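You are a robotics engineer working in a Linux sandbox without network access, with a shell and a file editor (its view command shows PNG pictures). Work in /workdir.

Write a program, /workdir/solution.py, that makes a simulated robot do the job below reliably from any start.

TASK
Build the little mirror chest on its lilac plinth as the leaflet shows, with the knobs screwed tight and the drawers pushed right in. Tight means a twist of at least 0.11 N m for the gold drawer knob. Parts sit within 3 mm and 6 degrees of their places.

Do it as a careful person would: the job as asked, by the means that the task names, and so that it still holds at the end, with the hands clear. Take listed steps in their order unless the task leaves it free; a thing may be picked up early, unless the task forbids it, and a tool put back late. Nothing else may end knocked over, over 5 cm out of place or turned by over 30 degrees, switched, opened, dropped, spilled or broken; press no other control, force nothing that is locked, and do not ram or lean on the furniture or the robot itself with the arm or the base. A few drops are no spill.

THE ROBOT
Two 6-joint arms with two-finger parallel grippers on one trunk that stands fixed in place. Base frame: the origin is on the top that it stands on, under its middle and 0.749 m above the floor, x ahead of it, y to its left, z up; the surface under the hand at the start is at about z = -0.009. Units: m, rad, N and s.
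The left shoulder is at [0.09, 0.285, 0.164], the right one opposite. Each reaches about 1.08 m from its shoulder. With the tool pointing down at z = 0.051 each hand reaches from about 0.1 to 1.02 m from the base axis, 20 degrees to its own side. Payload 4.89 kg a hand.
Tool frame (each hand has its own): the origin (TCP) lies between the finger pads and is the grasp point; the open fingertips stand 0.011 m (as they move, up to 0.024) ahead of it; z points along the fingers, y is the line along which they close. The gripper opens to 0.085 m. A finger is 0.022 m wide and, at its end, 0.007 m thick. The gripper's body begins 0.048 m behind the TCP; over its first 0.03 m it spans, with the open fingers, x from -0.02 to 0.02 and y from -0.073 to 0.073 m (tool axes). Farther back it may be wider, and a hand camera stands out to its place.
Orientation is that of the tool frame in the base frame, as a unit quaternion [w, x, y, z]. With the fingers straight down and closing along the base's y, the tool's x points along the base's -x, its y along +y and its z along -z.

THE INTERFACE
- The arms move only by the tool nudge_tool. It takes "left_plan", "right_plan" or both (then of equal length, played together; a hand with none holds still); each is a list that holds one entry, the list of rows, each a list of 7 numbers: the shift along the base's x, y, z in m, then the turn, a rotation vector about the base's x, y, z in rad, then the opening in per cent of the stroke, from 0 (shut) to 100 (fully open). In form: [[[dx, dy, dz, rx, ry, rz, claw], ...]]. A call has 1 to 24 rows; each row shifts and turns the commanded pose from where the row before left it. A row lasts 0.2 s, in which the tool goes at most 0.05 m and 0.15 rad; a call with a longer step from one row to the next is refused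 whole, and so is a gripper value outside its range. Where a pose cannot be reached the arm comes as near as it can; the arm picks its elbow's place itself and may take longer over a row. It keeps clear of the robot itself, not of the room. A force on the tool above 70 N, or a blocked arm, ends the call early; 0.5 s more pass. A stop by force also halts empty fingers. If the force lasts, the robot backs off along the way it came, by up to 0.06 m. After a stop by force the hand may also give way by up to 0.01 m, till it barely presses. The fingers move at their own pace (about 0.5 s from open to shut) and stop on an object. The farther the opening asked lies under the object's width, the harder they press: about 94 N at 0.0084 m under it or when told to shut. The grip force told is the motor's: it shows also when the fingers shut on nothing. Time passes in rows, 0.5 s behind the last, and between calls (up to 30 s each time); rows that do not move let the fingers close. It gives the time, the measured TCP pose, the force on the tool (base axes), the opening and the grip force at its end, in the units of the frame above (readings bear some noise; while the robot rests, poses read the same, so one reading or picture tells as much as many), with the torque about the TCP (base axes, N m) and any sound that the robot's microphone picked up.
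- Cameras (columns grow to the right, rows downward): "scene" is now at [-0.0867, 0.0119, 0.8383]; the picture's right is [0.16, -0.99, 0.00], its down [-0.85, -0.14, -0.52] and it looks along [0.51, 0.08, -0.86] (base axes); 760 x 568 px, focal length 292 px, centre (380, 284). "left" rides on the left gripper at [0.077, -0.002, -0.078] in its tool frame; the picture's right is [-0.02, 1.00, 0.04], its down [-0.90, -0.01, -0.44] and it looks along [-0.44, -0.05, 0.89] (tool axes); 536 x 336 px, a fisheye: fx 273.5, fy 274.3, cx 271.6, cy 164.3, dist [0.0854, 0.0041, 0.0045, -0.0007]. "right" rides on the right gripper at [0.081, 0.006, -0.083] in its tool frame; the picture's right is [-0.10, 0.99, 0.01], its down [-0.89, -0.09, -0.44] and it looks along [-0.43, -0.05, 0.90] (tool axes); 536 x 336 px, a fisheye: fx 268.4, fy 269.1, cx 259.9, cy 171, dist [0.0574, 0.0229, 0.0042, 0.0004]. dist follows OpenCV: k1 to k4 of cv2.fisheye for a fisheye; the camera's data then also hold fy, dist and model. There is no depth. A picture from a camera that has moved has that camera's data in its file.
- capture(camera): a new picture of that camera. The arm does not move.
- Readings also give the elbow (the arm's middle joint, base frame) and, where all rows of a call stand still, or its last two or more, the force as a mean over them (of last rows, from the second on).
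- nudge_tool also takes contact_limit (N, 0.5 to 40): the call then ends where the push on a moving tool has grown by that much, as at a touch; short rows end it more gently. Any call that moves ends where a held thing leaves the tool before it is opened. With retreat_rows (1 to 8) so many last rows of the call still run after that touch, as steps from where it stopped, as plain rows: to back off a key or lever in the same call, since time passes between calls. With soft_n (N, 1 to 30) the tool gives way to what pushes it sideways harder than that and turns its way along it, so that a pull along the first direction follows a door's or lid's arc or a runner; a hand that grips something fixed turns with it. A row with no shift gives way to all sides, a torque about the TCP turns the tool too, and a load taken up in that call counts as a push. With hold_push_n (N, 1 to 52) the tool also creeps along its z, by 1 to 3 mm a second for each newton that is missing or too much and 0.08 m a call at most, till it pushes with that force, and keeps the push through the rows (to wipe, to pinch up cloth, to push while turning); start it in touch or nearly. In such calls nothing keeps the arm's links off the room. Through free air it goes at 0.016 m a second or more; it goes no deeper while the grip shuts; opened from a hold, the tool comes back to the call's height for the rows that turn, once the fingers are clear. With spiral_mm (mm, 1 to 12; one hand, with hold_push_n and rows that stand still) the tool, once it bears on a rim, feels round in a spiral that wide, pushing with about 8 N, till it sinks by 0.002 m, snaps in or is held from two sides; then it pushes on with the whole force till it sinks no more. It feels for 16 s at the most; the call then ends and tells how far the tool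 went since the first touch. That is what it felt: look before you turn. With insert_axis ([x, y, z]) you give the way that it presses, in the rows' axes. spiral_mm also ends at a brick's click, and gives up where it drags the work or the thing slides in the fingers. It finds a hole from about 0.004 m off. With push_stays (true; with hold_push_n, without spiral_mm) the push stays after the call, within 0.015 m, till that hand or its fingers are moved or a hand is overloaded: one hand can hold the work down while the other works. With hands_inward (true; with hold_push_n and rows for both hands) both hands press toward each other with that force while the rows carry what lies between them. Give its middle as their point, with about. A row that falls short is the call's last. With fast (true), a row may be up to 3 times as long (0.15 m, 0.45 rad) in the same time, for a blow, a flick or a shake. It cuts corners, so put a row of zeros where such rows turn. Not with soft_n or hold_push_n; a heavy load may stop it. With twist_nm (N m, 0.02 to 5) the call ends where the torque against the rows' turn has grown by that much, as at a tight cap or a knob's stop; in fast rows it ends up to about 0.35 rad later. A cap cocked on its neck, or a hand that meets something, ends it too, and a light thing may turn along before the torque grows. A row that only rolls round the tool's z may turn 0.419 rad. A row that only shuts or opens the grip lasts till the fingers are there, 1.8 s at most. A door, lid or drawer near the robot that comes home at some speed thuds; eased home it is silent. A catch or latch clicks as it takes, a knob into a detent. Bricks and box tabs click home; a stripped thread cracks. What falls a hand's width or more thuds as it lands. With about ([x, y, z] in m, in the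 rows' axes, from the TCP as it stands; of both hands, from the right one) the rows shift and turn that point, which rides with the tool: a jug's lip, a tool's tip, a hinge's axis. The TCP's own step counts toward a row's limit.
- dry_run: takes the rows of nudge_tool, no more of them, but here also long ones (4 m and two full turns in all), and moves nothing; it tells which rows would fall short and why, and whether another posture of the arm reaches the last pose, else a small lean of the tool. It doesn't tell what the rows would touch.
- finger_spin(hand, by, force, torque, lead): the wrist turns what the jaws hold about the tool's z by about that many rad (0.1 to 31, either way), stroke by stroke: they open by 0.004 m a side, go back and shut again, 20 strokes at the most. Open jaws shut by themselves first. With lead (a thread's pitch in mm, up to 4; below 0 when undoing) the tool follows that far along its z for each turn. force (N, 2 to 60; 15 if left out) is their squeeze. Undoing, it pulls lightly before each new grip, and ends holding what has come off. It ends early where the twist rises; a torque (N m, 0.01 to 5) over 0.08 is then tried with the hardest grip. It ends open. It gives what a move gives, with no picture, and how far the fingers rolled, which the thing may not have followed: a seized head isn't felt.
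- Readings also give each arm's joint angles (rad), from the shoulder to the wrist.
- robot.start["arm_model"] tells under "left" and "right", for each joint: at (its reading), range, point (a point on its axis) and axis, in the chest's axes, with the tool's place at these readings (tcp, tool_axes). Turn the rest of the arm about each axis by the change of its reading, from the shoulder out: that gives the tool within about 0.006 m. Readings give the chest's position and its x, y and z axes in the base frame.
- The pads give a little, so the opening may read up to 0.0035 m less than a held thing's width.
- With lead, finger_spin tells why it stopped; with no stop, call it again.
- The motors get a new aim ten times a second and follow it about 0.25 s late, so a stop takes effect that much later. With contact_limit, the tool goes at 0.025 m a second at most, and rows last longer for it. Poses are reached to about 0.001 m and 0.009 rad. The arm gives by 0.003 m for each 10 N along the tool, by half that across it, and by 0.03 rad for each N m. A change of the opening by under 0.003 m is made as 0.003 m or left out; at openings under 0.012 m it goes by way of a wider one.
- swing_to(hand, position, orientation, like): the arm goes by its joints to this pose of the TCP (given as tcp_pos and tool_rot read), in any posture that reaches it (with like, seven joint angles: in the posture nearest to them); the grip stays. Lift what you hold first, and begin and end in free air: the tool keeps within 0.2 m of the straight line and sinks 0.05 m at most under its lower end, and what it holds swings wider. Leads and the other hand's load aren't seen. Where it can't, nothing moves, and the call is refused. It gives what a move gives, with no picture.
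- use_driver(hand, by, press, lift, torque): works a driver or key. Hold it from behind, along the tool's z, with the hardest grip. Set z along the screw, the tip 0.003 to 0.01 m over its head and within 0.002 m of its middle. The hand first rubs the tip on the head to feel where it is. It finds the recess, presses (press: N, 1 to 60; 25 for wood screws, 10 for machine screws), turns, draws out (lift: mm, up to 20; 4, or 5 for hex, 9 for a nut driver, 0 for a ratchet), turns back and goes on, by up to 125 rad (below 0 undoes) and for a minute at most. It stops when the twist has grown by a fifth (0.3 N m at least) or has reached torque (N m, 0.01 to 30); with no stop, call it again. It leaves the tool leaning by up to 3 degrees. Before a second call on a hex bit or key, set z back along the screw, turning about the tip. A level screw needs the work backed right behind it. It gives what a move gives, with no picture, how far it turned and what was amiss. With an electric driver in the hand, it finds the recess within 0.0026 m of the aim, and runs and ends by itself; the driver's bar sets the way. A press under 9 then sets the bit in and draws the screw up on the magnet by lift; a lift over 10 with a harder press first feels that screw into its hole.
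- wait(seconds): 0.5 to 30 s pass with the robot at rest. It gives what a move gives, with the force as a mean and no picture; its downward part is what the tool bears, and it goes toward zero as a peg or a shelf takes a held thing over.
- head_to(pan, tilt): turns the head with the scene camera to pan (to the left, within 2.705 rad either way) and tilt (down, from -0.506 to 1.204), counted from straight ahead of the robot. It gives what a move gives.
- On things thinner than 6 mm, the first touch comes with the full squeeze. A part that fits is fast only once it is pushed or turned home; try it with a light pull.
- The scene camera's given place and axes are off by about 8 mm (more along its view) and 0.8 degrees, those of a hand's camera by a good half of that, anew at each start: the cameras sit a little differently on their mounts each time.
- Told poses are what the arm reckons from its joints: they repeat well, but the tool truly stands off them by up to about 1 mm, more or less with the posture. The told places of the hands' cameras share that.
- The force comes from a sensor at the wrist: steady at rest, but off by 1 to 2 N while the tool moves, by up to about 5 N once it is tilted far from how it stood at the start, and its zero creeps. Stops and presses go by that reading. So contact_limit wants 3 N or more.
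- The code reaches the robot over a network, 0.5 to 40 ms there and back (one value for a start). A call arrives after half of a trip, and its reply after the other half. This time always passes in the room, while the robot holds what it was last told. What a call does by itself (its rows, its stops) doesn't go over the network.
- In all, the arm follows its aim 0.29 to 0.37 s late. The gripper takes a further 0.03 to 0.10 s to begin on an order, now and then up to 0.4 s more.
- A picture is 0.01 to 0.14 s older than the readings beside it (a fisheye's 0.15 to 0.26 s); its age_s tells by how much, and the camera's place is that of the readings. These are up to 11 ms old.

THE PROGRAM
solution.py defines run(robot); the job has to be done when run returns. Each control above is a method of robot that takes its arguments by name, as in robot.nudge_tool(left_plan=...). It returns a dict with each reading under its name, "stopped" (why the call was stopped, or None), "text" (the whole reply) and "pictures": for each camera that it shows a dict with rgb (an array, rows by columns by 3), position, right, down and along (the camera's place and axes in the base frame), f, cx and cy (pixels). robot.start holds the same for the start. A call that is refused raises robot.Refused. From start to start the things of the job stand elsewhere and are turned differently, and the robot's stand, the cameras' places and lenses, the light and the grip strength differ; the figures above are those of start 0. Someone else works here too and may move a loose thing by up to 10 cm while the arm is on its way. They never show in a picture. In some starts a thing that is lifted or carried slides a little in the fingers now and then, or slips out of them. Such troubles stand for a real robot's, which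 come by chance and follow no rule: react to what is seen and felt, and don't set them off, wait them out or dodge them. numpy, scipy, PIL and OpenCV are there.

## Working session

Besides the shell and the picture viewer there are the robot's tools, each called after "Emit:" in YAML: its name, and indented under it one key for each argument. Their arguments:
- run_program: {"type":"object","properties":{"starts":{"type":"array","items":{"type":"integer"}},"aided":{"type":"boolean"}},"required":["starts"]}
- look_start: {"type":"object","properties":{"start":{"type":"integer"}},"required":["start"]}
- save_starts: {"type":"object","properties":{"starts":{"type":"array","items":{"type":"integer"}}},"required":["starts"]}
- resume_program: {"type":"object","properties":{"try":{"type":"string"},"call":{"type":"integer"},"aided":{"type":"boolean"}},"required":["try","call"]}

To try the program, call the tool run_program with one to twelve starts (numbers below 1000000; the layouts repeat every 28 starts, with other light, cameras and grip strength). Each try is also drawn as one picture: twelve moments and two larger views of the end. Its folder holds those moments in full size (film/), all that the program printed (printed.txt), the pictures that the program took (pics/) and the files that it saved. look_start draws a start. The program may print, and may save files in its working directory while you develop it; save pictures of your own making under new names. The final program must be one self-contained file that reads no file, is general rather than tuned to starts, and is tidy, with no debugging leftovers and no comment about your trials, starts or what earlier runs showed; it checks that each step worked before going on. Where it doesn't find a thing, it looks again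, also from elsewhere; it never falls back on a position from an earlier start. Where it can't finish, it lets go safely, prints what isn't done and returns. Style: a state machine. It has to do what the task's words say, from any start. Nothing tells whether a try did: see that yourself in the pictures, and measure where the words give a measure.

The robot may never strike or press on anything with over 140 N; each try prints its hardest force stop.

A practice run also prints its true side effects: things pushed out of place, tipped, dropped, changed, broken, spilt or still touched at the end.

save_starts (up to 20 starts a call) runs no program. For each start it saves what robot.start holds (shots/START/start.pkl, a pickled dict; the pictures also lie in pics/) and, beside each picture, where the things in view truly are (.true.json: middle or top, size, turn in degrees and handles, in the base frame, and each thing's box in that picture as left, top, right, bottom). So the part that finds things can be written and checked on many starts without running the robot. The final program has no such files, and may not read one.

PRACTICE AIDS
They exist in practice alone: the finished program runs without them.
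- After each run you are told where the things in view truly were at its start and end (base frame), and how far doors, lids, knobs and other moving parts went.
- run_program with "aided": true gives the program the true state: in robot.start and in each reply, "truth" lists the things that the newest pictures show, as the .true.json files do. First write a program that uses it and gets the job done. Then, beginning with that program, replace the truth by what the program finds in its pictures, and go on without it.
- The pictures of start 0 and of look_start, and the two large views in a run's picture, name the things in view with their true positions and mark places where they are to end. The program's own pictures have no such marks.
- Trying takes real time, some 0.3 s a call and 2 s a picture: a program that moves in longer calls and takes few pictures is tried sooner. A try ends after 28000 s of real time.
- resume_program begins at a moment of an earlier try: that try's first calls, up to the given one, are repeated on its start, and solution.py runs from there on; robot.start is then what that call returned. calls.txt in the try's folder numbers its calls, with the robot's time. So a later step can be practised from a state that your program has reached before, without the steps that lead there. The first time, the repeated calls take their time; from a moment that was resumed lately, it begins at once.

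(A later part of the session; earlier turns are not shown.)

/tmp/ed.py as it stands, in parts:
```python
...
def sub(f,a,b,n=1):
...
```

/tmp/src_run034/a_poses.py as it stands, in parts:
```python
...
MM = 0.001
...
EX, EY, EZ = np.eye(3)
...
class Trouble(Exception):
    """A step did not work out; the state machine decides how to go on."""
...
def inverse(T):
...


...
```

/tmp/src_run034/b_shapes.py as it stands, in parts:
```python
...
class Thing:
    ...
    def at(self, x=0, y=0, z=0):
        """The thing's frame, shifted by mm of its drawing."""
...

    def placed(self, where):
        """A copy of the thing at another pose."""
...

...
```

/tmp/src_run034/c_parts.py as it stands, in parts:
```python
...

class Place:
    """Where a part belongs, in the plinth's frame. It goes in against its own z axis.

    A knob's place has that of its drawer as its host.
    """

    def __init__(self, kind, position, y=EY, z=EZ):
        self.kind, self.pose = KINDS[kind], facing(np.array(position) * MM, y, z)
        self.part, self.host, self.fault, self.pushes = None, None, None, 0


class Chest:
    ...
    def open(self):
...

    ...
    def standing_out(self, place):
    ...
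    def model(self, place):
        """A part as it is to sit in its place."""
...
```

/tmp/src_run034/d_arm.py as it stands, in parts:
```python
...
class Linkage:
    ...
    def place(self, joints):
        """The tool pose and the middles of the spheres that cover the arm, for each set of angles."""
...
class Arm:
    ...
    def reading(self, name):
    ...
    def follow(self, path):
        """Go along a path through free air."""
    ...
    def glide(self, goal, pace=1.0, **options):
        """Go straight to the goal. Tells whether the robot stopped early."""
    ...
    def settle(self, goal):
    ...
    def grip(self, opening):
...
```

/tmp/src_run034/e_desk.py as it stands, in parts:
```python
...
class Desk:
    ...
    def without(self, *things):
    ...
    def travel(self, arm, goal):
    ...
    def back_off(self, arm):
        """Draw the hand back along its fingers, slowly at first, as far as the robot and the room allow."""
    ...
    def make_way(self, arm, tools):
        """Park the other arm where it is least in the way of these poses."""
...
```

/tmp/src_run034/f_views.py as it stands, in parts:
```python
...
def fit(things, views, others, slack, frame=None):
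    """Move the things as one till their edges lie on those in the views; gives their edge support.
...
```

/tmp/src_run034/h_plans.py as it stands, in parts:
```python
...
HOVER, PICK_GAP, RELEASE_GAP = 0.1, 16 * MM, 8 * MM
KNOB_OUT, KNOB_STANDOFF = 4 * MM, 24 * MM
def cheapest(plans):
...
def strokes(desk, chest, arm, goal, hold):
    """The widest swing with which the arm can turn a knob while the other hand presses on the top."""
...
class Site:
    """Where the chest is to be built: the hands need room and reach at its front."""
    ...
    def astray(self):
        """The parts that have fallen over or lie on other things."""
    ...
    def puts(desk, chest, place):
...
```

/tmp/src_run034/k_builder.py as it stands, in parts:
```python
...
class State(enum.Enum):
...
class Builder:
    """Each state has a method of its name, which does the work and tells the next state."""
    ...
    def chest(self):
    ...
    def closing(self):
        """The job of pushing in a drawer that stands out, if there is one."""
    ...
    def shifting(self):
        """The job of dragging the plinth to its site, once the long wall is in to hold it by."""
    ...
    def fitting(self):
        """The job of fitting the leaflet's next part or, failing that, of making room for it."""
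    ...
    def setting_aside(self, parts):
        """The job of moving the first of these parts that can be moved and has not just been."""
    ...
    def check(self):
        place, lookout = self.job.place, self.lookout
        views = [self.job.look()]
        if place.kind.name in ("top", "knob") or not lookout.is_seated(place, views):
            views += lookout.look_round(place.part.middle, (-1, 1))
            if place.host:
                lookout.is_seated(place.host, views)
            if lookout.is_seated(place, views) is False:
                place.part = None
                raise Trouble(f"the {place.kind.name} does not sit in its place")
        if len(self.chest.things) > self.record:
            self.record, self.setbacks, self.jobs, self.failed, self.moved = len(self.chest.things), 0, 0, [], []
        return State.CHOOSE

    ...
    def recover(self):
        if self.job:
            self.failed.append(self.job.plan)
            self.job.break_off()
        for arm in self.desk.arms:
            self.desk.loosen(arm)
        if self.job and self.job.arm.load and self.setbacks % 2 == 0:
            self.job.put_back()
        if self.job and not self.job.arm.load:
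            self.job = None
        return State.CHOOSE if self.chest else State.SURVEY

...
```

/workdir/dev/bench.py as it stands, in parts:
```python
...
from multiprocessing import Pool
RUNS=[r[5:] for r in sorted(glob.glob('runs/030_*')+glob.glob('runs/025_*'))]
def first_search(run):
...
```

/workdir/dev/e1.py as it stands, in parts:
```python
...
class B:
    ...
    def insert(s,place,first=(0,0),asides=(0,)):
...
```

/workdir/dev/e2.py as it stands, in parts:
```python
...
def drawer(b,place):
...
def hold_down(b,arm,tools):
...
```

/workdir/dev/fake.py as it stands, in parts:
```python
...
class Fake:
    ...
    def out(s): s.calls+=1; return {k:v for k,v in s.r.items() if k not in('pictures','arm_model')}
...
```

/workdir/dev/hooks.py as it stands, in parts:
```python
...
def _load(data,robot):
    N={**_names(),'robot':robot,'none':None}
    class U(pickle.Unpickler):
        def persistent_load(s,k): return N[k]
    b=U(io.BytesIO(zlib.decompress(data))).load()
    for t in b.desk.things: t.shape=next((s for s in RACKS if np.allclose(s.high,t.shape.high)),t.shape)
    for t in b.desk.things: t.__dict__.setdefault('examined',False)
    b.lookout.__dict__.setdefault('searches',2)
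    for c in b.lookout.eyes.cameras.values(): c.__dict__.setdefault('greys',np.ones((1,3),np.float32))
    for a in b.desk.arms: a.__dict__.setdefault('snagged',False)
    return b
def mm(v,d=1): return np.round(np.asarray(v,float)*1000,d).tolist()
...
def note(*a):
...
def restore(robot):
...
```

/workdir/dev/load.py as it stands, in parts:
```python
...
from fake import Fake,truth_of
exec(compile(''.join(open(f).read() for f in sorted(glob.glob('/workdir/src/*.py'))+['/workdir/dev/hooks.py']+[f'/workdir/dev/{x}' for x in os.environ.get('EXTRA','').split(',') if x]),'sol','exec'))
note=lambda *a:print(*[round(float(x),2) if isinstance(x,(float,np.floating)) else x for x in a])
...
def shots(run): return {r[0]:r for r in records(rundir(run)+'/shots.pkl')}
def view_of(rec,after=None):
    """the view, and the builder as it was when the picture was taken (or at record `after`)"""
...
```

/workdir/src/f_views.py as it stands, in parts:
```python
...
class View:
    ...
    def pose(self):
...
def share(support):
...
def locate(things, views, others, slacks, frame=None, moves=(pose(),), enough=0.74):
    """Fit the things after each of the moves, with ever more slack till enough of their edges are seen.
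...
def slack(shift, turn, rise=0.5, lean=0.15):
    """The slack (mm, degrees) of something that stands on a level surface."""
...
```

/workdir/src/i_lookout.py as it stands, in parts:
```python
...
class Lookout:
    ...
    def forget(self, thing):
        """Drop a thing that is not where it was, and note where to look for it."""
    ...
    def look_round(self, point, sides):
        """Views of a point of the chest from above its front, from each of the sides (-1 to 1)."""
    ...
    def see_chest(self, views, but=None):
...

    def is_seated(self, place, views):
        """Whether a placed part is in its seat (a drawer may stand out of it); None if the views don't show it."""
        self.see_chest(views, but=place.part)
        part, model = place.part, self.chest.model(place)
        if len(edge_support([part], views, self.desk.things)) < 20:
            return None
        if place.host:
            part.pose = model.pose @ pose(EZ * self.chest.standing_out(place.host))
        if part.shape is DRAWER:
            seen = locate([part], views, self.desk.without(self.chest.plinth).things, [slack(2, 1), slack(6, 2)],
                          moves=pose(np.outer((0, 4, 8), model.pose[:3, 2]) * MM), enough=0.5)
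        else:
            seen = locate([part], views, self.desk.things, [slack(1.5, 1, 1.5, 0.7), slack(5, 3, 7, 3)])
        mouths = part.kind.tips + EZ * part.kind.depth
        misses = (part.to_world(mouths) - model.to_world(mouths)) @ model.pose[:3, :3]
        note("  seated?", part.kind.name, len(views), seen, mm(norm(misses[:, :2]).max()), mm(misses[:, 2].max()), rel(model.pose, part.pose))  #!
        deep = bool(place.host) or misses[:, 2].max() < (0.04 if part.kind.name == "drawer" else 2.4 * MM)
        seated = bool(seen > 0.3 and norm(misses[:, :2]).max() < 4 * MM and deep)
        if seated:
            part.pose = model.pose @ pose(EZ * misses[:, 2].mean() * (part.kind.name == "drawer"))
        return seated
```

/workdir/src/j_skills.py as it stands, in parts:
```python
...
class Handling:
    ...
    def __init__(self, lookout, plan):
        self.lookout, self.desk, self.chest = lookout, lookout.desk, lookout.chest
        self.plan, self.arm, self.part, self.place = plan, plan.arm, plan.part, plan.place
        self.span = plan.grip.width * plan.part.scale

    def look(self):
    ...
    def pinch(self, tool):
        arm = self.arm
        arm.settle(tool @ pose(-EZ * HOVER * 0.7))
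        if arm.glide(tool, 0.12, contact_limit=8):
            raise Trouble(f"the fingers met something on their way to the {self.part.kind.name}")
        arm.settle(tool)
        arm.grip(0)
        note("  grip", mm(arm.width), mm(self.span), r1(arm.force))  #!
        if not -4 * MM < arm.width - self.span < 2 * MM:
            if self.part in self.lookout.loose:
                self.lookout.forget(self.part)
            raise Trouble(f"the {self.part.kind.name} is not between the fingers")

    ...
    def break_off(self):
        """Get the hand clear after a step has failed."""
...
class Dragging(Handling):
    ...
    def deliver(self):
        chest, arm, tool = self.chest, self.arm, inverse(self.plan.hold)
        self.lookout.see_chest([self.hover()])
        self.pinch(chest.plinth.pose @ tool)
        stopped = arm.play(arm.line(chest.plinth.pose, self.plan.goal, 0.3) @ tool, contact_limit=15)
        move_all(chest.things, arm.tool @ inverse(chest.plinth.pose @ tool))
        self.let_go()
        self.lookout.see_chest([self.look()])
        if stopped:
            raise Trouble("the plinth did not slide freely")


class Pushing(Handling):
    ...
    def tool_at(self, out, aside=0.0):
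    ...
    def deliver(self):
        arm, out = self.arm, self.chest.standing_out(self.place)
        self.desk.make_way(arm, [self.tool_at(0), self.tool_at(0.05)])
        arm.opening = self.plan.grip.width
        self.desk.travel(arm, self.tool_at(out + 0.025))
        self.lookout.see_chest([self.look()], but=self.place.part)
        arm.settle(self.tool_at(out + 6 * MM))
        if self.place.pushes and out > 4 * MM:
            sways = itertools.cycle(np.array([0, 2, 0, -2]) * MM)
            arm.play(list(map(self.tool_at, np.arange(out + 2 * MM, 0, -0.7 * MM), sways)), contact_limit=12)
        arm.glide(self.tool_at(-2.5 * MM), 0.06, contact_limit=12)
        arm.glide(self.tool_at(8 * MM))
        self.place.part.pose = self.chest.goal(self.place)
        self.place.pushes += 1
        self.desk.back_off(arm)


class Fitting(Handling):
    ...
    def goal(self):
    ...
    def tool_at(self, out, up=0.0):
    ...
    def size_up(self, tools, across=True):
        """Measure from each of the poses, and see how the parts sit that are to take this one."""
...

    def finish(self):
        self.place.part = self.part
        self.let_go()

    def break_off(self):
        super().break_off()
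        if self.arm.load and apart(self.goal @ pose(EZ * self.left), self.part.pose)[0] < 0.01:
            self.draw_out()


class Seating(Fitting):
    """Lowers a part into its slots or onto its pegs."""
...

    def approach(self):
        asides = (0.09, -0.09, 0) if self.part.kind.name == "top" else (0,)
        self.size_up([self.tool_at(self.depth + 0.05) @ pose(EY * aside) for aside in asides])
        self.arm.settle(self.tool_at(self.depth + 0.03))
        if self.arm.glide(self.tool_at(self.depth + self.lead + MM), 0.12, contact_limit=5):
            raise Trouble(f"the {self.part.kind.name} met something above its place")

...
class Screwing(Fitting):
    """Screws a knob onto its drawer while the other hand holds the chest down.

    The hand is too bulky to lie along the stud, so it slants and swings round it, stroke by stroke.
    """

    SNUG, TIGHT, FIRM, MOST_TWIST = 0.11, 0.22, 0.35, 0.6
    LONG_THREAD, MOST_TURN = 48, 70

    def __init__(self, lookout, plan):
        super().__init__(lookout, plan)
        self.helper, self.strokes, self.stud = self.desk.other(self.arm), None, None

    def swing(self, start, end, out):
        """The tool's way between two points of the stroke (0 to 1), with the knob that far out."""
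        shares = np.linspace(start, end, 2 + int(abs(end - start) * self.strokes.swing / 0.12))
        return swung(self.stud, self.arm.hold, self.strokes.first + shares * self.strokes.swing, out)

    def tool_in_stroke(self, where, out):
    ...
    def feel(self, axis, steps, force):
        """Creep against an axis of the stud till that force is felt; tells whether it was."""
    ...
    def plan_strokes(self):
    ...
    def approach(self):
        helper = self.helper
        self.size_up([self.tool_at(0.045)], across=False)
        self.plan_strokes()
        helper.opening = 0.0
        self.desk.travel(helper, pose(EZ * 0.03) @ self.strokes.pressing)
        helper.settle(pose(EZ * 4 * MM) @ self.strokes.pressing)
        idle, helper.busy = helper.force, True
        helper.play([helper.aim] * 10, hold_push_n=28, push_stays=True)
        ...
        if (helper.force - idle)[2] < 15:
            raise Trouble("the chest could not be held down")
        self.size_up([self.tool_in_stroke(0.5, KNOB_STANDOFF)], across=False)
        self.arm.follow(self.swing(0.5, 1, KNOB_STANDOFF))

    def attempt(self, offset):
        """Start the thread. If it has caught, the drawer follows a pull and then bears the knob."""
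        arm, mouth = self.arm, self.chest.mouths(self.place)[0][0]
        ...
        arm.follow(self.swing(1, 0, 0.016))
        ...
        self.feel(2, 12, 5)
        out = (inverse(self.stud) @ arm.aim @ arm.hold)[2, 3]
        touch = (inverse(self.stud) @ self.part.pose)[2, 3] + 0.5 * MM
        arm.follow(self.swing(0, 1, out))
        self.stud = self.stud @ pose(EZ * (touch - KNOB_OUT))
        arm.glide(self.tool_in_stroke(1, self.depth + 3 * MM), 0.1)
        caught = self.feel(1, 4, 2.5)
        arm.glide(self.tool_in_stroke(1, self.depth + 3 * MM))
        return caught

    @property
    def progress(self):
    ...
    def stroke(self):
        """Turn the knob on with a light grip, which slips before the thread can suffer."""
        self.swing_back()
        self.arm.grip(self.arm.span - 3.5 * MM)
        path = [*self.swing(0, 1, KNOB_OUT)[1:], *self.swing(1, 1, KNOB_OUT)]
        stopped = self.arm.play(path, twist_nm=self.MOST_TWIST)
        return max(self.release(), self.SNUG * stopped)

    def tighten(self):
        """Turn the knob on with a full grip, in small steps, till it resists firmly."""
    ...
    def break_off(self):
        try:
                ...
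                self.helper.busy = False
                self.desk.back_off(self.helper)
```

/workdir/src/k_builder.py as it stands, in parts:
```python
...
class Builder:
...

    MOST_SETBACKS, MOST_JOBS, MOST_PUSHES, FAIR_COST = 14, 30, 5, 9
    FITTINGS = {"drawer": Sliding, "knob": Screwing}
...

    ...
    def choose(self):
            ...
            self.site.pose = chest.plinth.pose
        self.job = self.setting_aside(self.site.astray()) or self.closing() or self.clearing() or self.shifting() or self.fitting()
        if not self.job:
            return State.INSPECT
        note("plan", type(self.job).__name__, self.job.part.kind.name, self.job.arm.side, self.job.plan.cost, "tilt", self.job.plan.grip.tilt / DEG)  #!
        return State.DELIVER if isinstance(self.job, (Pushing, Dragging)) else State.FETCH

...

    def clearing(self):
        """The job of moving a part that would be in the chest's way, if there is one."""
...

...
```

```bash
cd /workdir && cat > /tmp/t8.py <<'E'
exec(open('/workdir/dev/load.py').read().split("if __name__")[0])
log=[]; note=lambda *a:log.append(a)
for d in sorted(glob.glob('runs/034_*')):
    run=d[5:]; S=shots(run); out=[]; ks=sorted(S)
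    for l in open(d+'/log.txt'):
        w=l.split()
        if w[2:4]==['seated?','drawer'] and float(w[7])<15:
            n=int(w[1][1:]); nv=int(w[4]); idx=[k for k in ks if k<=n][-nv:]
            V=[view_of(S[k]) for k in idx]; b=V[-1][1]; V=[v for v,_ in V]
            if not b.job: continue
            pl=b.job.place.host or b.job.place; b.lookout.see_chest(V,but=pl.part); p=pl.part; r=[]
            for o in(0,4,8):
                p.pose=b.chest.goal(pl)@pose(EZ*o*MM); s=fit([p],V,b.desk.without(b.chest.plinth).things,slack(2,1)); r.append('%d@%d'%(round(b.chest.standing_out(pl)/MM),100*share(s)))
            out.append('[%d %s: %s]'%(nv,w[7],' '.join(r)))
    print(run[-2:],*out)
E
python3 /tmp/t8.py
```

```text
28 [1 -0.1: 0@80 3@44 8@54] [1 0.3: 0@87 1@63 7@59] [1 -0.0: 0@62 3@55 7@55] [3 1.7: 2@83 2@77 7@50] [1 -0.1: 0@75 3@43 7@81] [3 0.4: 0@83 1@83 7@48]
29 [1 0.4: 0@65 5@14 7@39] [1 -0.2: -1@54 4@47 8@37] [1 0.3: 0@78 5@26 7@41] [3 6.0: 0@27 6@63 6@62] [1 -0.3: 0@93 5@59 8@61] [3 2.0: 2@70 2@58 7@28] [1 -0.2: 0@42 3@46 8@50] [3 1.9: -1@40 6@57 6@56] [1 -0.4: 0@41 4@41 8@36]
30 [1 -0.1: 0@71 1@31 7@49] [1 0.1: 0@79 4@57 7@53] [1 -0.1: 0@67 2@31 7@46] [3 0.8: 1@82 2@49 8@52] [3 0.6: 1@33 7@73 7@74] [3 6.1: 5@71 6@66 6@60] [1 -0.2: 0@94 5@12 7@57] [1 -0.1: -1@70 2@51 8@39]
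31 [1 0.3: 0@76 1@52 8@48] [1 -0.0: 0@73 1@46 8@49] [1 6.3: 0@11 6@25 8@71] [1 6.3: 0@16 7@48 8@73] [1 6.2: 0@12 7@49 8@70] [1 6.3: 0@15 6@32 8@68] [1 6.4: 0@19 6@22 8@69] [3 1.2: 1@62 2@34 8@28] [3 4.8: 4@52 5@59 6@45] [1 -0.0: 0@81 4@49 8@31]
36 [1 -0.4: 0@76 4@53 8@62] [1 0.4: 0@87 1@53 8@58] [1 -0.2: -1@87 2@22 7@44] [3 0.3: 0@87 1@47 8@47] [3 7.2: 1@41 7@80 7@82] [1 -0.3: 0@93 5@59 8@62] [3 3.5: 1@40 5@68 6@60] [1 -0.1: 0@94 5@15 8@69]
37 [1 0.2: 0@84 1@56 8@57] [1 -0.1: -1@73 3@43 7@47] [1 0.3: 0@88 1@66 8@58] [3 0.3: 0@67 2@57 8@47] [3 3.2: 3@72 3@72 9@48] [1 -0.0: 0@92 4@76 7@64] [3 6.8: 3@31 7@68 7@65] [1 0.0: 0@93 4@68 8@69]
42 [1 0.3: 0@71 5@52 8@53] [1 0.3: 0@75 1@54 8@45] [1 0.3: 0@78 1@52 7@42] [3 1.7: 2@67 2@67 8@50] [1 -0.1: 0@72 5@14 9@52] [3 0.8: 1@62 1@61 7@44] [3 2.3: 2@70 2@67 8@42] [1 -0.0: 0@60 4@37 7@36]
43 [1 0.4: 0@81 1@51 8@52] [1 0.4: 0@87 1@66 8@55] [1 0.2: 0@83 1@56 8@58] [3 0.5: 0@84 1@56 8@48] [3 0.8: 1@60 1@52 7@50] [3 1.8: 1@82 2@47 8@50] [1 -0.0: 0@96 4@69 7@67]
46
47 [1 -0.0: 0@77 3@17 8@42] [1 -0.2: -1@71 3@54 7@50] [1 0.2: -1@75 4@50 7@51] [3 1.8: 2@74 2@74 8@58] [1 -0.4: 0@58 5@43 8@40] [3 3.3: 1@34 7@67 7@65] [1 -0.0: -1@56 3@48 8@35] [3 6.3: 3@62 6@67 6@62] [1 -0.2: -1@70 3@44 7@54]
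49 [1 -0.1: 0@86 2@53 8@57] [1 0.4: 0@85 1@24 9@55] [1 -0.1: 0@88 4@50 8@33] [3 1.8: 3@85 3@81 9@56] [3 7.0: 3@56 7@75 7@69] [1 -0.1: 0@82 4@50 8@54] [3 5.7: 5@85 6@82 6@75] [1 -0.1: 0@97 4@68 8@63] [1 -0.0: 0@97 4@74 9@64]
54 [1 1.1: 1@70 2@56 7@45] [1 -0.2: -1@57 4@42 7@35] [1 0.2: 0@68 5@47 7@30] [3 1.1: 1@65 1@48 8@36] [3 0.2: 0@62 1@57 7@40] [3 6.2: 5@67 6@69 6@64] [1 0.0: 0@47 4@41 8@28]
```

```bash
cd /workdir && cat > /tmp/ed1.py <<'E'
import sys; sys.path.insert(0,'/workdir/dev')
from ed import sub
sub('i_lookout.py','''            seen = locate([part], views, self.desk.without(self.chest.plinth).things, [slack(2, 1), slack(6, 2)],
                          moves=pose(np.outer((0, 4, 8), model.pose[:3, 2]) * MM), enough=0.5)
''','''            seen = self.see_drawer(part, views)
''')
sub('i_lookout.py','''    def is_seated(self''','''    def see_drawer(self, drawer, views):
        """Find how far a drawer stands out of its bay, in doubt as far as was thought; tells the share seen."""
        others = self.desk.without(self.chest.plinth, drawer).things
        outs = np.array([0, -4, 4, 8, 12])
        trials = [drawer.placed(drawer.at(z=out)) for out in outs]
        shares = [share(fit([trial], views, others, slack(2, 1))) for trial in trials]
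        best = np.argmax(shares + 0.12 * (outs == 0))
        drawer.pose = trials[best].pose
        return shares[best]

    def is_seated(self''')
# knob: strokes at the planned hold; retry
sub('j_skills.py','''    def approach(self):
        helper = self.helper
        self.size_up([self.tool_at(0.045)], across=False)
        self.plan_strokes()
        helper.opening = 0.0
''','''    def hold_down(self):
        helper = self.helper
        self.plan_strokes()
        helper.opening = 0.0
''')
sub('j_skills.py','''            raise Trouble("the chest could not be held down")
''','''            raise Trouble("the chest could not be held down")

    def approach(self):
        self.size_up([self.tool_at(0.045)], across=False)
        self.hold_down()
''')
sub('j_skills.py','''        touch = (inverse(self.stud) @ self.part.pose)[2, 3] + 0.5 * MM
        arm.follow(self.swing(0, 1, out))
        self.stud = self.stud @ pose(EZ * (touch - KNOB_OUT))
        arm.glide(self.tool_in_stroke(1, self.depth + 3 * MM), 0.1)
        caught = self.feel(1, 4, 2.5)
        arm.glide(self.tool_in_stroke(1, self.depth + 3 * MM))
        return caught
''','''        touch = (inverse(self.stud) @ self.part.pose)[2, 3] + 0.5 * MM
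        arm.follow(self.swing(0, 1, out))
        arm.glide(self.tool_in_stroke(1, touch + self.PULL), 0.1)
        caught = self.feel(1, 4, 2.5)
        arm.glide(self.tool_in_stroke(1, touch + self.PULL))
        if caught:
            arm.glide(self.tool_in_stroke(1, touch), 0.1)
        return caught
''')
sub('j_skills.py','''    LONG_THREAD, MOST_TURN = 48, 70
''','''    LONG_THREAD, MOST_TURN = 48, 70
    PULL = 7 * MM
''')
sub('j_skills.py','''        self.arm.grip(self.arm.span - 3.5 * MM)
''','''        self.arm.grip(self.arm.span - 3.5 * MM)
        note("   width", mm(self.arm.width - self.arm.span), float(self.arm.reading("grip_force")))  #!
''')
sub('j_skills.py','''    def finish(self):
        arm, place = self.arm, self.place
        arm.glide(self.tool_in_stroke(1, KNOB_OUT), 0.1)
        place.part, place.fault, arm.load, self.part.pose = self.part, "is not tight", None, self.goal
        arm.grip(arm.span + RELEASE_GAP)
        for turn in np.arange(0, self.MOST_TURN, self.strokes.swing):
            if (self.stroke() >= self.SNUG or turn > self.LONG_THREAD) and self.tighten() > self.TIGHT:
                place.fault = None
                break
        self.break_off()
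''','''    def screw_on(self):
        self.place.tries += 1
        for turn in np.arange(0, self.MOST_TURN, self.strokes.swing):
            if (self.stroke() >= self.SNUG or turn > self.LONG_THREAD) and self.tighten() > self.TIGHT:
                self.place.fault = None
                break
        self.break_off()

    def finish(self):
        arm, place = self.arm, self.place
        place.part, place.fault, self.part.pose = self.part, NOT_TIGHT, self.goal
        arm.load, arm.hold = None, self.plan.hold
        arm.grip(arm.span + RELEASE_GAP)
        self.screw_on()
''')
sub('j_skills.py','''                self.desk.back_off(self.helper)
''','''                self.desk.back_off(self.helper)


class Tightening(Screwing):
    """Goes on with a knob that was left on its stud before it was tight."""

    def deliver(self):
        arm, lookout = self.arm, self.lookout
        if lookout.is_seated(self.place, lookout.look_round(self.part.middle, (-1, 1))) is False:
            lookout.forget(self.part)
            raise Trouble("the knob has come off its stud")
        arm.hold, arm.span = self.plan.hold, self.span
        self.desk.make_way(arm, [self.tool_at(0), self.tool_at(0.05)])
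        arm.opening = self.span + RELEASE_GAP
        self.desk.travel(arm, self.tool_at(0.045))
        self.hold_down()
        lookout.see_chest([self.look()])
        self.stud = self.goal
        arm.settle(self.tool_in_stroke(0.5, KNOB_STANDOFF))
        if arm.glide(self.tool_in_stroke(0.5, KNOB_OUT), 0.12, contact_limit=8):
            raise Trouble("the fingers met something on their way to the knob")
        self.screw_on()
''')
sub('j_skills.py','place.pushes','place.tries',None)
sub('c_parts.py','self.fault, self.pushes','self.fault, self.tries')
sub('c_parts.py','''class Place:
''','''NOT_TIGHT = "is not tight"


class Place:
''')
sub('k_builder.py','MOST_PUSHES','MOST_TRIES',None)
sub('k_builder.py','place.pushes','place.tries',None)
sub('k_builder.py','''        self.job = self.setting_aside(self.site.astray()) or self.closing() or self.clearing() or self.shifting() or self.fitting()
''','''        self.job = (self.setting_aside(self.site.astray()) or self.closing() or self.tightening()
                    or self.clearing() or self.shifting() or self.fitting())
''')
sub('k_builder.py','(Pushing, Dragging)','(Pushing, Dragging, Tightening)')
sub('k_builder.py','''    def clearing(self):''','''    def tightening(self):
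        """The job of going on with a knob that is not tight, if there is one."""
        plans = (cheapest(Site.puts(self.desk.without(place.part), self.chest, place))
                 for place in self.chest.places if place.part and place.fault is NOT_TIGHT and place.tries < self.MOST_TRIES)
        return next((Tightening(self.lookout, plan._replace(part=plan.place.part)) for plan in plans if plan), None)

    def clearing(self):''')
sub('k_builder.py','place.fault is NOT_TIGHT','place.fault == NOT_TIGHT')
sub('dev/hooks.py','''    for a in b.desk.arms: a.__dict__''','''    for p in b.chest.places if b.chest else (): p.__dict__.setdefault('tries',p.__dict__.get('pushes',0))
    for a in b.desk.arms: a.__dict__''')
E
python3 /tmp/ed1.py; cat dev/e6.py; cat src/e_desk.py | sed -n 20,193p
```

```text
def run(robot):
    b,state=restore(robot); deliver=Builder.deliver
    Builder.deliver=lambda b: None if isinstance(b.job,Fitting) else deliver(b)
    b.run(State[state])
    def __init__(self, arms):
        self.arms, self.height, self.things = arms, 0.0, []
        self.fixtures = [Thing(POLE, pose()), *(Thing(BASE_PLATE, pose(arm.linkage.base * [1, 1, 0])) for arm in arms)]
        self.parkings = {arm: arm.linkage.place(self.PARKED[:1])[0] for arm in arms}
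        self.chance = np.random.default_rng(0)

    def set_room(self, corner, leaflet):
        self.fixtures[3:] = corner, leaflet
        for arm in self.arms:
            spots = arm.linkage.place(self.PARKED)[0]
            self.parkings[arm] = np.array([spots[0], *spots[1:][self.clearance(arm, spots[1:], Arm.STROKE) > 0.012]])

    def among(self, things):
        """The desk as it would be with just these things on it."""
        desk = copy.copy(self)
        desk.things = list(things)
        return desk

    def without(self, *things):
        return self.among(thing for thing in self.things if thing not in things)

    def other(self, arm):
        return self.arms[arm is self.arms[0]]

    def clearance(self, arm, tools, width, load=None, beside=None):
        """How far the arm, the hand and its load keep from everything else, for each tool pose.

        load is a thing posed in the tool frame, and beside the other hand (out of the way if left
        out). A pose out of reach counts as -1.
        """
        tools = np.reshape(tools, (-1, 4, 4))
        joints, margins = arm.linkage.solve(tools)
        result = np.full(len(tools), -1.0)
        reached = margins > 0
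        if not reached.any():
            return result
        tools, radii = tools[reached], Linkage.RADII
        spheres = arm.linkage.place(joints[reached])[1]
        own = hand_points(width, load)
        points = apply(tools, own)
        gaps = [points[..., 2] - self.height, (spheres[..., 2] - radii - self.ELBOW_ROOM - self.height)[:, Linkage.WRIST]]
        other = self.other(arm)
        things = self.without(arm.load, other.load).things + self.fixtures
        if beside:
            things += [beside, other.load.placed(beside.pose @ other.hold)] if other.load else [beside]
        for thing in things:
            near = thing.gap(tools[:, :3, 3], 1.0) < norm(own).max() + self.FAR
            gap = np.full((len(tools), 1), self.FAR)
            gap[near, 0] = thing.gap(points[near], self.FAR).min(1)
            gaps += [gap, (thing.gap(spheres, 0.13) - radii - self.ELBOW_ROOM * (thing in self.things))[:, 4:]]
        others = other.linkage.spheres(beside.pose) if beside else other.spheres[None, :3]
        few, trunk, wrist, upper = points[:, ::7], slice(0, Linkage.WRIST.start), Linkage.WRIST, Linkage.UPPER
        for a, b, reach in ((few, spheres[:, trunk], 0.028 + radii[trunk]),
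                            (few, others, 0.02 + radii[:others.shape[1]]),
                            (spheres, others, 0.017 + radii[:, None] + radii[:others.shape[1]]),
                            (spheres[:, wrist], spheres[:, upper], 0.018 + radii[wrist, None] + radii[upper])):
            gap = (norm(a[:, :, None] - b[:, None]) - reach).min(2)
            gaps.append(np.minimum(gap, 10 * gap))
        gaps.append(3 * (norm(points - spheres[:, wrist.start, None]) - Linkage.WRIST_HOUSING))
        result[reached] = np.min([gap.min(1) for gap in gaps], 0)
        Desk.last = gaps, things, beside  #!
        return result

    def headroom(self, tools, width, load=None):
        """How high the hand and its load are above the desk, for one tool pose or several."""
        return apply(tools, hand_points(width, load))[..., 2].min(-1) - self.height

    def lifted(self, tool, extra, width, load=None):
        """The pose, raised if need be till hand and load are that far above all loose things."""
        return pose(EZ * max(0.0, self.ABOVE_ALL + extra - self.headroom(tool, width, load))) @ tool

    def route(self, arm, goal, beside):
        """A clear way for the arm, or None. If it can, it goes straight up, across above all things, and down.

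        An arm whose last way has failed takes one at random.
        """
        width, load = max(arm.width, arm.opening), arm.load and arm.load.placed(arm.hold)
        clearance = functools.partial(self.clearance, arm, width=width, load=load, beside=beside)
        stops = np.array([self.lifted(end @ pose(-EZ * back), extra, width, load) for back in (0, 0.08)
                          for extra in (-1, 0.012, 0.06, 0.135) for end in (arm.aim, goal)])
        count, joints = len(stops), arm.linkage.solve(stops)[0]
        detours = (self.chance.dirichlet([0.4] * 3, 80) @ [*joints[4:6], self.PARKED[0]]
                   + self.chance.normal(size=(80, 6)) * self.chance.uniform(0.05, 0.45, (80, 1)))
        stops = np.vstack([stops, arm.linkage.place(detours)[0]])
        joints, room, index = arm.linkage.solve(stops)[0], clearance(stops), np.arange(len(stops))
        room[0] = max(room[0], 0)
        straight = (np.maximum(index, index[:, None]) < count) & ((index + index[:, None]) % 2 == 0)
        costs = norm((joints[:, None] - joints) * [2, 2, 2, 1, 1, 1]) + 0.05
        costs *= self.chance.uniform(0.25 if arm.snagged else 1, 1, costs.shape)
        costs[(self.headroom(stops, width, load) < self.ABOVE_ALL)[:, None] & ~straight] += self.LOW_COST
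        costs[room < np.where(index < count, np.clip(room[index % 2], 0, 0.008), 0.018)] = np.inf
        costs = np.maximum(costs, costs.T)

        @functools.lru_cache(maxsize=None)
        def leg(a, b):
            """The path from one stop to another, and what it really costs."""
            path = (arm.line if straight[a, b] else arm.linkage.sweep)(stops[a], stops[b])
            if clearance(finer(stops[a], path)).min() < min(room[a], room[b], 0.016) - 0.004:
                return path, np.inf
            high = straight[a, b] or self.headroom(path, width, load).min() >= self.ABOVE_ALL
            return path, costs[a, b] if high else costs[a, b] % self.LOW_COST + self.LOW_COST

        for _ in range(120):
            before, way = csgraph.dijkstra(costs, indices=0, return_predecessors=True)[1], [1]
            while way[0] > 0:
                way.insert(0, before[way[0]])
            if way[0] < 0:
                break
            dearer = next((pair for pair in zip(way, way[1:]) if leg(*pair)[1] > costs[pair] + 1), None)
            if not dearer:
                return np.vstack([leg(*pair)[0] for pair in zip(way, way[1:])])
            alike = [norm(joints - joints[k]) < 0.5 for k in dearer]
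            costs += 0.3 * np.outer(*alike) * ~straight
            costs[dearer] = leg(*dearer)[1]
        return None

    def reach(self, arm, goal):
        """Bring the arm to the goal, with the other one giving way if need be; tells whether it can."""
        other = self.other(arm)
        for spot in [other.aim, *([] if other.busy else self.refuges(arm, [goal, arm.aim])[:4])]:
            path = self.route(arm, goal, hand_at(spot, other.width))
            if path is not None and (spot is other.aim or self.withdraw(other, spot)):
                arm.journey(path)
                return True
        return False

    def travel(self, arm, goal):
        if not (self.reach(arm, goal) or self.reach(arm, self.parkings[arm][0]) and self.reach(arm, goal)):
            no_way(self, arm, goal)  #!
            raise Trouble(f"the {arm.side} arm has no clear way")

    def withdraw(self, arm, spot):
        """Bring the arm to the spot if there is a clear way; tells whether there is."""
        path = self.route(arm, spot, self.other(arm).hand)
        if path is not None and apart(arm.aim, spot)[0] > 0.01:
            arm.journey(path)
        return path is not None

    def back_off(self, arm):
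        """Draw the hand back along its fingers, slowly at first, as far as the robot and the room allow."""
        path = arm.aim @ pose(-np.multiply.outer(np.linspace(0, 1, 7)[1:] ** 1.7 * 0.07, EZ))
        gaps = self.among([]).clearance(arm, [arm.aim, *path], arm.width, beside=self.other(arm).hand)
        arm.follow(path[np.minimum.accumulate(gaps[1:]) >= min(gaps[0], 2 * MM)])
        arm.aim = arm.tool

    def loosen(self, arm):
        """Edge the arm out of a tight spot by small steps."""
        load = arm.load and arm.load.placed(arm.hold)
        for _ in range(6):
            tools = [arm.aim, *arm.aim @ moved(self.chance.uniform(-5, 5, (60, 6)) * Arm.RESOLUTION)]
            best = self.clearance(arm, tools, arm.width, load, self.other(arm).hand).clip(max=0.012).argmax()
            if best == 0:
                break
            arm.follow([tools[best]])

    def refuges(self, arm, tools):
        """The parkings in which the other arm leaves room for these poses, best first."""
        other, tools = self.other(arm), np.reshape(tools, (-1, 4, 4))
        spots, radii = self.parkings[other], np.r_[Linkage.RADII, 0.09]
        own, others = (np.hstack([linkage.spheres(poses), apply(poses, [-0.06 * EZ])])
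                       for linkage, poses in ((arm.linkage, tools), (other.linkage, spots)))
        gaps = (norm(own[None, :, :, None] - others[:, None, None]) - radii - radii[:, None])[..., 3:].min((2, 3))
        order = np.argsort(0.004 * norm(other.linkage.solve(spots)[0] - other.joints) - gaps.clip(max=0.1).mean(1))
        clearance = functools.partial(self.among([]).clearance, arm, tools[0], 0.03)
        return [spots[k] for k in order if gaps[k, 0] > 0.012
                or gaps[k, 0] > -0.03 and clearance(beside=hand_at(spots[k], other.width)) > 5 * MM]

    def make_way(self, arm, tools):
        """Park the other arm where it is least in the way of these poses."""
        any(self.withdraw(self.other(arm), spot) for spot in self.refuges(arm, tools)[:4])


def finer(start, path):
    return np.vstack([between(a, b, 2) for a, b in zip([start, *path], path)])
```

```bash
cd /workdir && cat > /tmp/ed1.py <<'E'
import sys; sys.path.insert(0,'/workdir/dev')
from ed import sub
sub('j_skills.py','''        arm, lookout = self.arm, self.lookout
        if lookout.is_seated(self.place, lookout.look_round(self.part.middle, (-1, 1))) is False:
            lookout.forget(self.part)
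            raise Trouble("the knob has come off its stud")
''','''        arm = self.arm
''')
sub('j_skills.py','''        lookout.see_chest([self.look()])
        self.stud = self.goal
''','''        self.lookout.see_chest([self.look()])
        self.stud = self.goal
''')
sub('k_builder.py','''        if self.job and not self.job.arm.load:
            self.job = None
''','''        if self.job and self.job.place and self.job.place.part and not self.job.checked:
            return State.CHECK
        if self.job and not self.job.arm.load:
            self.job = None
''')
sub('k_builder.py','''        views = [self.job.look()]
''','''        self.job.checked = True
        views = [self.job.look()]
''')
sub('j_skills.py','''        self.span = plan.grip.width * plan.part.scale
''','''        self.span, self.checked = plan.grip.width * plan.part.scale, False
''')
sub('dev/hooks.py','''    for a in b.desk.arms: a.__dict__''','''    if b.job: b.job.__dict__.setdefault('checked',False)
    for a in b.desk.arms: a.__dict__''')
E
python3 /tmp/ed1.py; cat > dev/e7.py <<'E'
def run(robot):
    b,state=restore(robot)
    Builder.fetch=lambda b: None
    b.run(State[state])
E
python3 dev/build.py e7.py 034_start31 457; grep -n "#45[5-8]" runs/034_start31/log.txt | cut -c1-60
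```

```text
244:  730 #456 == CHECK
245:  731 #458   chest 0.73 [-0.5, 6.9, 0.2, -0.0, -0.0, 2.9
246:  731 #458   seated? drawer 1 0.65 3.7 6.3 [-0.9, -2.7, 
247:  731 #458 == CHOOSE
248:  731 #458 plan Pushing drawer left 1.77 tilt 45.0
249:  731 #458 == DELIVERTraceback (most recent call last):
  File "/workdir/dev/build.py", line 14, in <module>
    S=[s for s in records(glob.glob(f'/workdir/runs/{sys.argv[2]}/states.pkl')[0]) if s[0]==int(sys.argv[3])][-1 if len(sys.argv)<5 else int(sys.argv[4])]; print('resume',S[:2])
      ~~~~~~~~~~~~~~~~~~~~~~~~~~~~~~~~~~~~~~~~~~~~~~~~~~~~~~~~~~~~~~~~~~~~~~~~~~~~~~~~~~~~~~~~~~~~~~~~~~~~~~~^^^^^^^^^^^^^^^^^^^^^^^^^^^^^^^^^^^^^^^^^^^^^
IndexError: list index out of range
```

```bash
cd /workdir && python3 dev/build.py e7.py 034_start31 456
```

```text
resume (456, 'CHECK')
```

Emit:
resume_program:
  try: "034_start31"
  call: 456

```text
start 31: the program ran to its end; ended at 747 s after 14 calls; force stops 0; side effects: none; picture: runs/035_start31/film.png
truly, at the start (base frame, m): lilac chest plinth middle [0.251, 0.021, 0.003], turned -167.0 degrees; short chest wall middle [0.243, 0.382, 0.029], turned 80.0 degrees; short chest wall middle [0.234, 0.325, 0.029], turned 80.0 degrees; short chest wall middle [0.224, 0.269, 0.029], turned 80.0 degrees; short chest wall middle [0.215, 0.213, 0.029], turned 80.0 degrees; long chest wall middle [0.311, 0.283, 0.029], turned 80.0 degrees; lilac chest top middle [0.474, 0.303, 0.009], turned 15.0 degrees; floral chest drawer middle [0.277, -0.154, 0.036], turned -102.0 degrees; floral chest drawer middle [0.11, -0.106, 0.036], turned 100.0 degrees; floral chest drawer middle [0.259, -0.35, 0.036], turned 79.0 degrees; grooved mirror post middle [0.366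, -0.184, 0.047], turned 73.0 degrees; grooved mirror post middle [0.324, -0.384, 0.047], turned -9.0 degrees; acrylic mirror pane middle [0.345, -0.284, 0.037], turned 78.0 degrees; lilac heart rail middle [0.066, 0.176, 0.017], turned 61.0 degrees; gold drawer knob middle [0.042, -0.074, 0.005], turned -84.0 degrees; gold drawer knob middle [0.179, -0.154, 0.005], turned 160.0 degrees
truly, at the end (base frame, m): lilac chest plinth middle [0.224, -0.045, 0.003], turned 133.0 degrees; short chest wall middle [0.162, 0.028, 0.034], turned -47.0 degrees; short chest wall middle [0.206, -0.019, 0.034], turned -46.0 degrees; short chest wall middle [0.25, -0.065, 0.034], turned 133.0 degrees; short chest wall middle [0.294, -0.112, 0.034], turned 133.0 degrees; long chest wall middle [0.196, -0.072, 0.034], turned -47.0 degrees; lilac chest top middle [0.224, -0.046, 0.072], turned 133.0 degrees; floral chest drawer middle [0.273, -0.088, 0.034], turned 133.0 degrees; floral chest drawer middle [0.229, -0.041, 0.034], turned 133.0 degrees; floral chest drawer middle [0.185, 0.005, 0.034], turned 133.0 degrees; grooved mirror post middle [0.366, -0.184, 0.047], turned 73.0 degrees; grooved mirror post middle [0.324, -0.384, 0.047], turned -9.0 degrees; acrylic mirror pane middle [0.345, -0.284, 0.037], turned 78.0 degrees; lilac heart rail middle [0.066, 0.176, 0.017], turned 61.0 degrees; gold drawer knob middle [0.042, -0.074, 0.005], turned -84.0 degrees; gold drawer knob middle [0.179, -0.154, 0.005], turned 160.0 degrees
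```

```bash
cd /workdir; cut -c1-170 runs/035*/log.txt | grep -v "== "
```

```text
  731 #458   chest 0.71 [-0.3, 6.6, 0.1, -0.0, -0.0, 2.9]
  731 #458   seated? drawer 1 0.71 1.5 8.1 [-1.3, 0.0, 8.0, 0.0, -0.2, -0.0]
  731 #458 plan Pushing drawer left 1.77 tilt 45.0
  735 #461   chest 0.72 [-0.2, 0.1, 0.4, -0.0, -0.0, 0.0]
  747 #470   chest 0.7 [0.3, 1.1, 0.3, -0.1, -0.0, 0.5]
  747 #470   seated? drawer 1 0.63 0.3 0.0 [-0.2, -0.0, 0.0, 0.0, -0.1, -0.0]
  747 #470 plan Screwing knob left 5.55 tilt 55.0
```

```bash
cd /workdir; sed -i "s|glob.glob('runs/030_\*')+glob.glob('runs/025_\*')|glob.glob('runs/03[014]_*')+glob.glob('runs/025_*')|" dev/bench.py && (cd dev && nice python3 bench.py > /tmp/bench.txt 2>&1 &) ; python3 dev/build.py e7.py 034_start28 1064
```

```text
resume (1064, 'RECOVER')
```

Emit:
resume_program:
  try: "034_start28"
  call: 1064

```text
start 28: the program ran to its end; ended at 1973 s after 57 calls; force stops 0; side effects: none; picture: runs/036_start28/film.png
truly, at the start (base frame, m): lilac chest plinth middle [0.258, 0.113, -0.002], turned 67.0 degrees; short chest wall middle [0.248, 0.5, 0.022], turned 66.0 degrees; short chest wall middle [0.226, 0.452, 0.022], turned -113.0 degrees; short chest wall middle [0.205, 0.405, 0.022], turned 66.0 degrees; short chest wall middle [0.184, 0.358, 0.022], turned 66.0 degrees; long chest wall middle [0.285, 0.398, 0.022], turned 66.0 degrees; lilac chest top middle [0.541, 0.437, 0.003], turned 49.0 degrees; floral chest drawer middle [0.357, 0.052, 0.028], turned 7.0 degrees; floral chest drawer middle [0.313, -0.065, 0.028], turned -107.0 degrees; floral chest drawer middle [0.331, -0.268, 0.028], turned -63.0 degrees; grooved mirror post middle [0.424, -0.052, 0.037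], turned 98.0 degrees; grooved mirror post middle [0.427, -0.236, 0.037], turned -169.0 degrees; acrylic mirror pane middle [0.425, -0.144, 0.028], turned -90.0 degrees; lilac heart rail middle [0.449, 0.058, 0.01], turned -104.0 degrees; gold drawer knob middle [0.228, -0.066, -0.001], turned -146.0 degrees; gold drawer knob middle [0.326, -0.137, -0.001], turned -77.0 degrees
truly, at the end (base frame, m): lilac chest plinth middle [0.225, 0.14, -0.002], turned 78.0 degrees; short chest wall middle [0.236, 0.167, 0.026], turned 78.0 degrees; short chest wall middle [0.248, 0.224, 0.026], turned -102.0 degrees; short chest wall middle [0.224, 0.111, 0.026], turned 78.0 degrees; short chest wall middle [0.211, 0.053, 0.026], turned 78.0 degrees; long chest wall middle [0.191, 0.147, 0.026], turned 78.0 degrees; lilac chest top middle [0.225, 0.14, 0.06], turned 78.0 degrees; floral chest drawer middle [0.22, 0.082, 0.026], turned 79.0 degrees; floral chest drawer middle [0.231, 0.139, 0.026], turned 78.0 degrees; floral chest drawer middle [0.244, 0.196, 0.026], turned 78.0 degrees; grooved mirror post middle [0.424, -0.052, 0.037], turned 98.0 degrees; grooved mirror post middle [0.427, -0.236, 0.037], turned -169.0 degrees; acrylic mirror pane middle [0.425, -0.144, 0.028], turned -90.0 degrees; lilac heart rail middle [0.449, 0.058, 0.01], turned -104.0 degrees; gold drawer knob middle [0.257, 0.074, 0.026], turned -101.0 degrees; gold drawer knob middle [0.282, 0.188, 0.026], turned -102.0 degrees
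```

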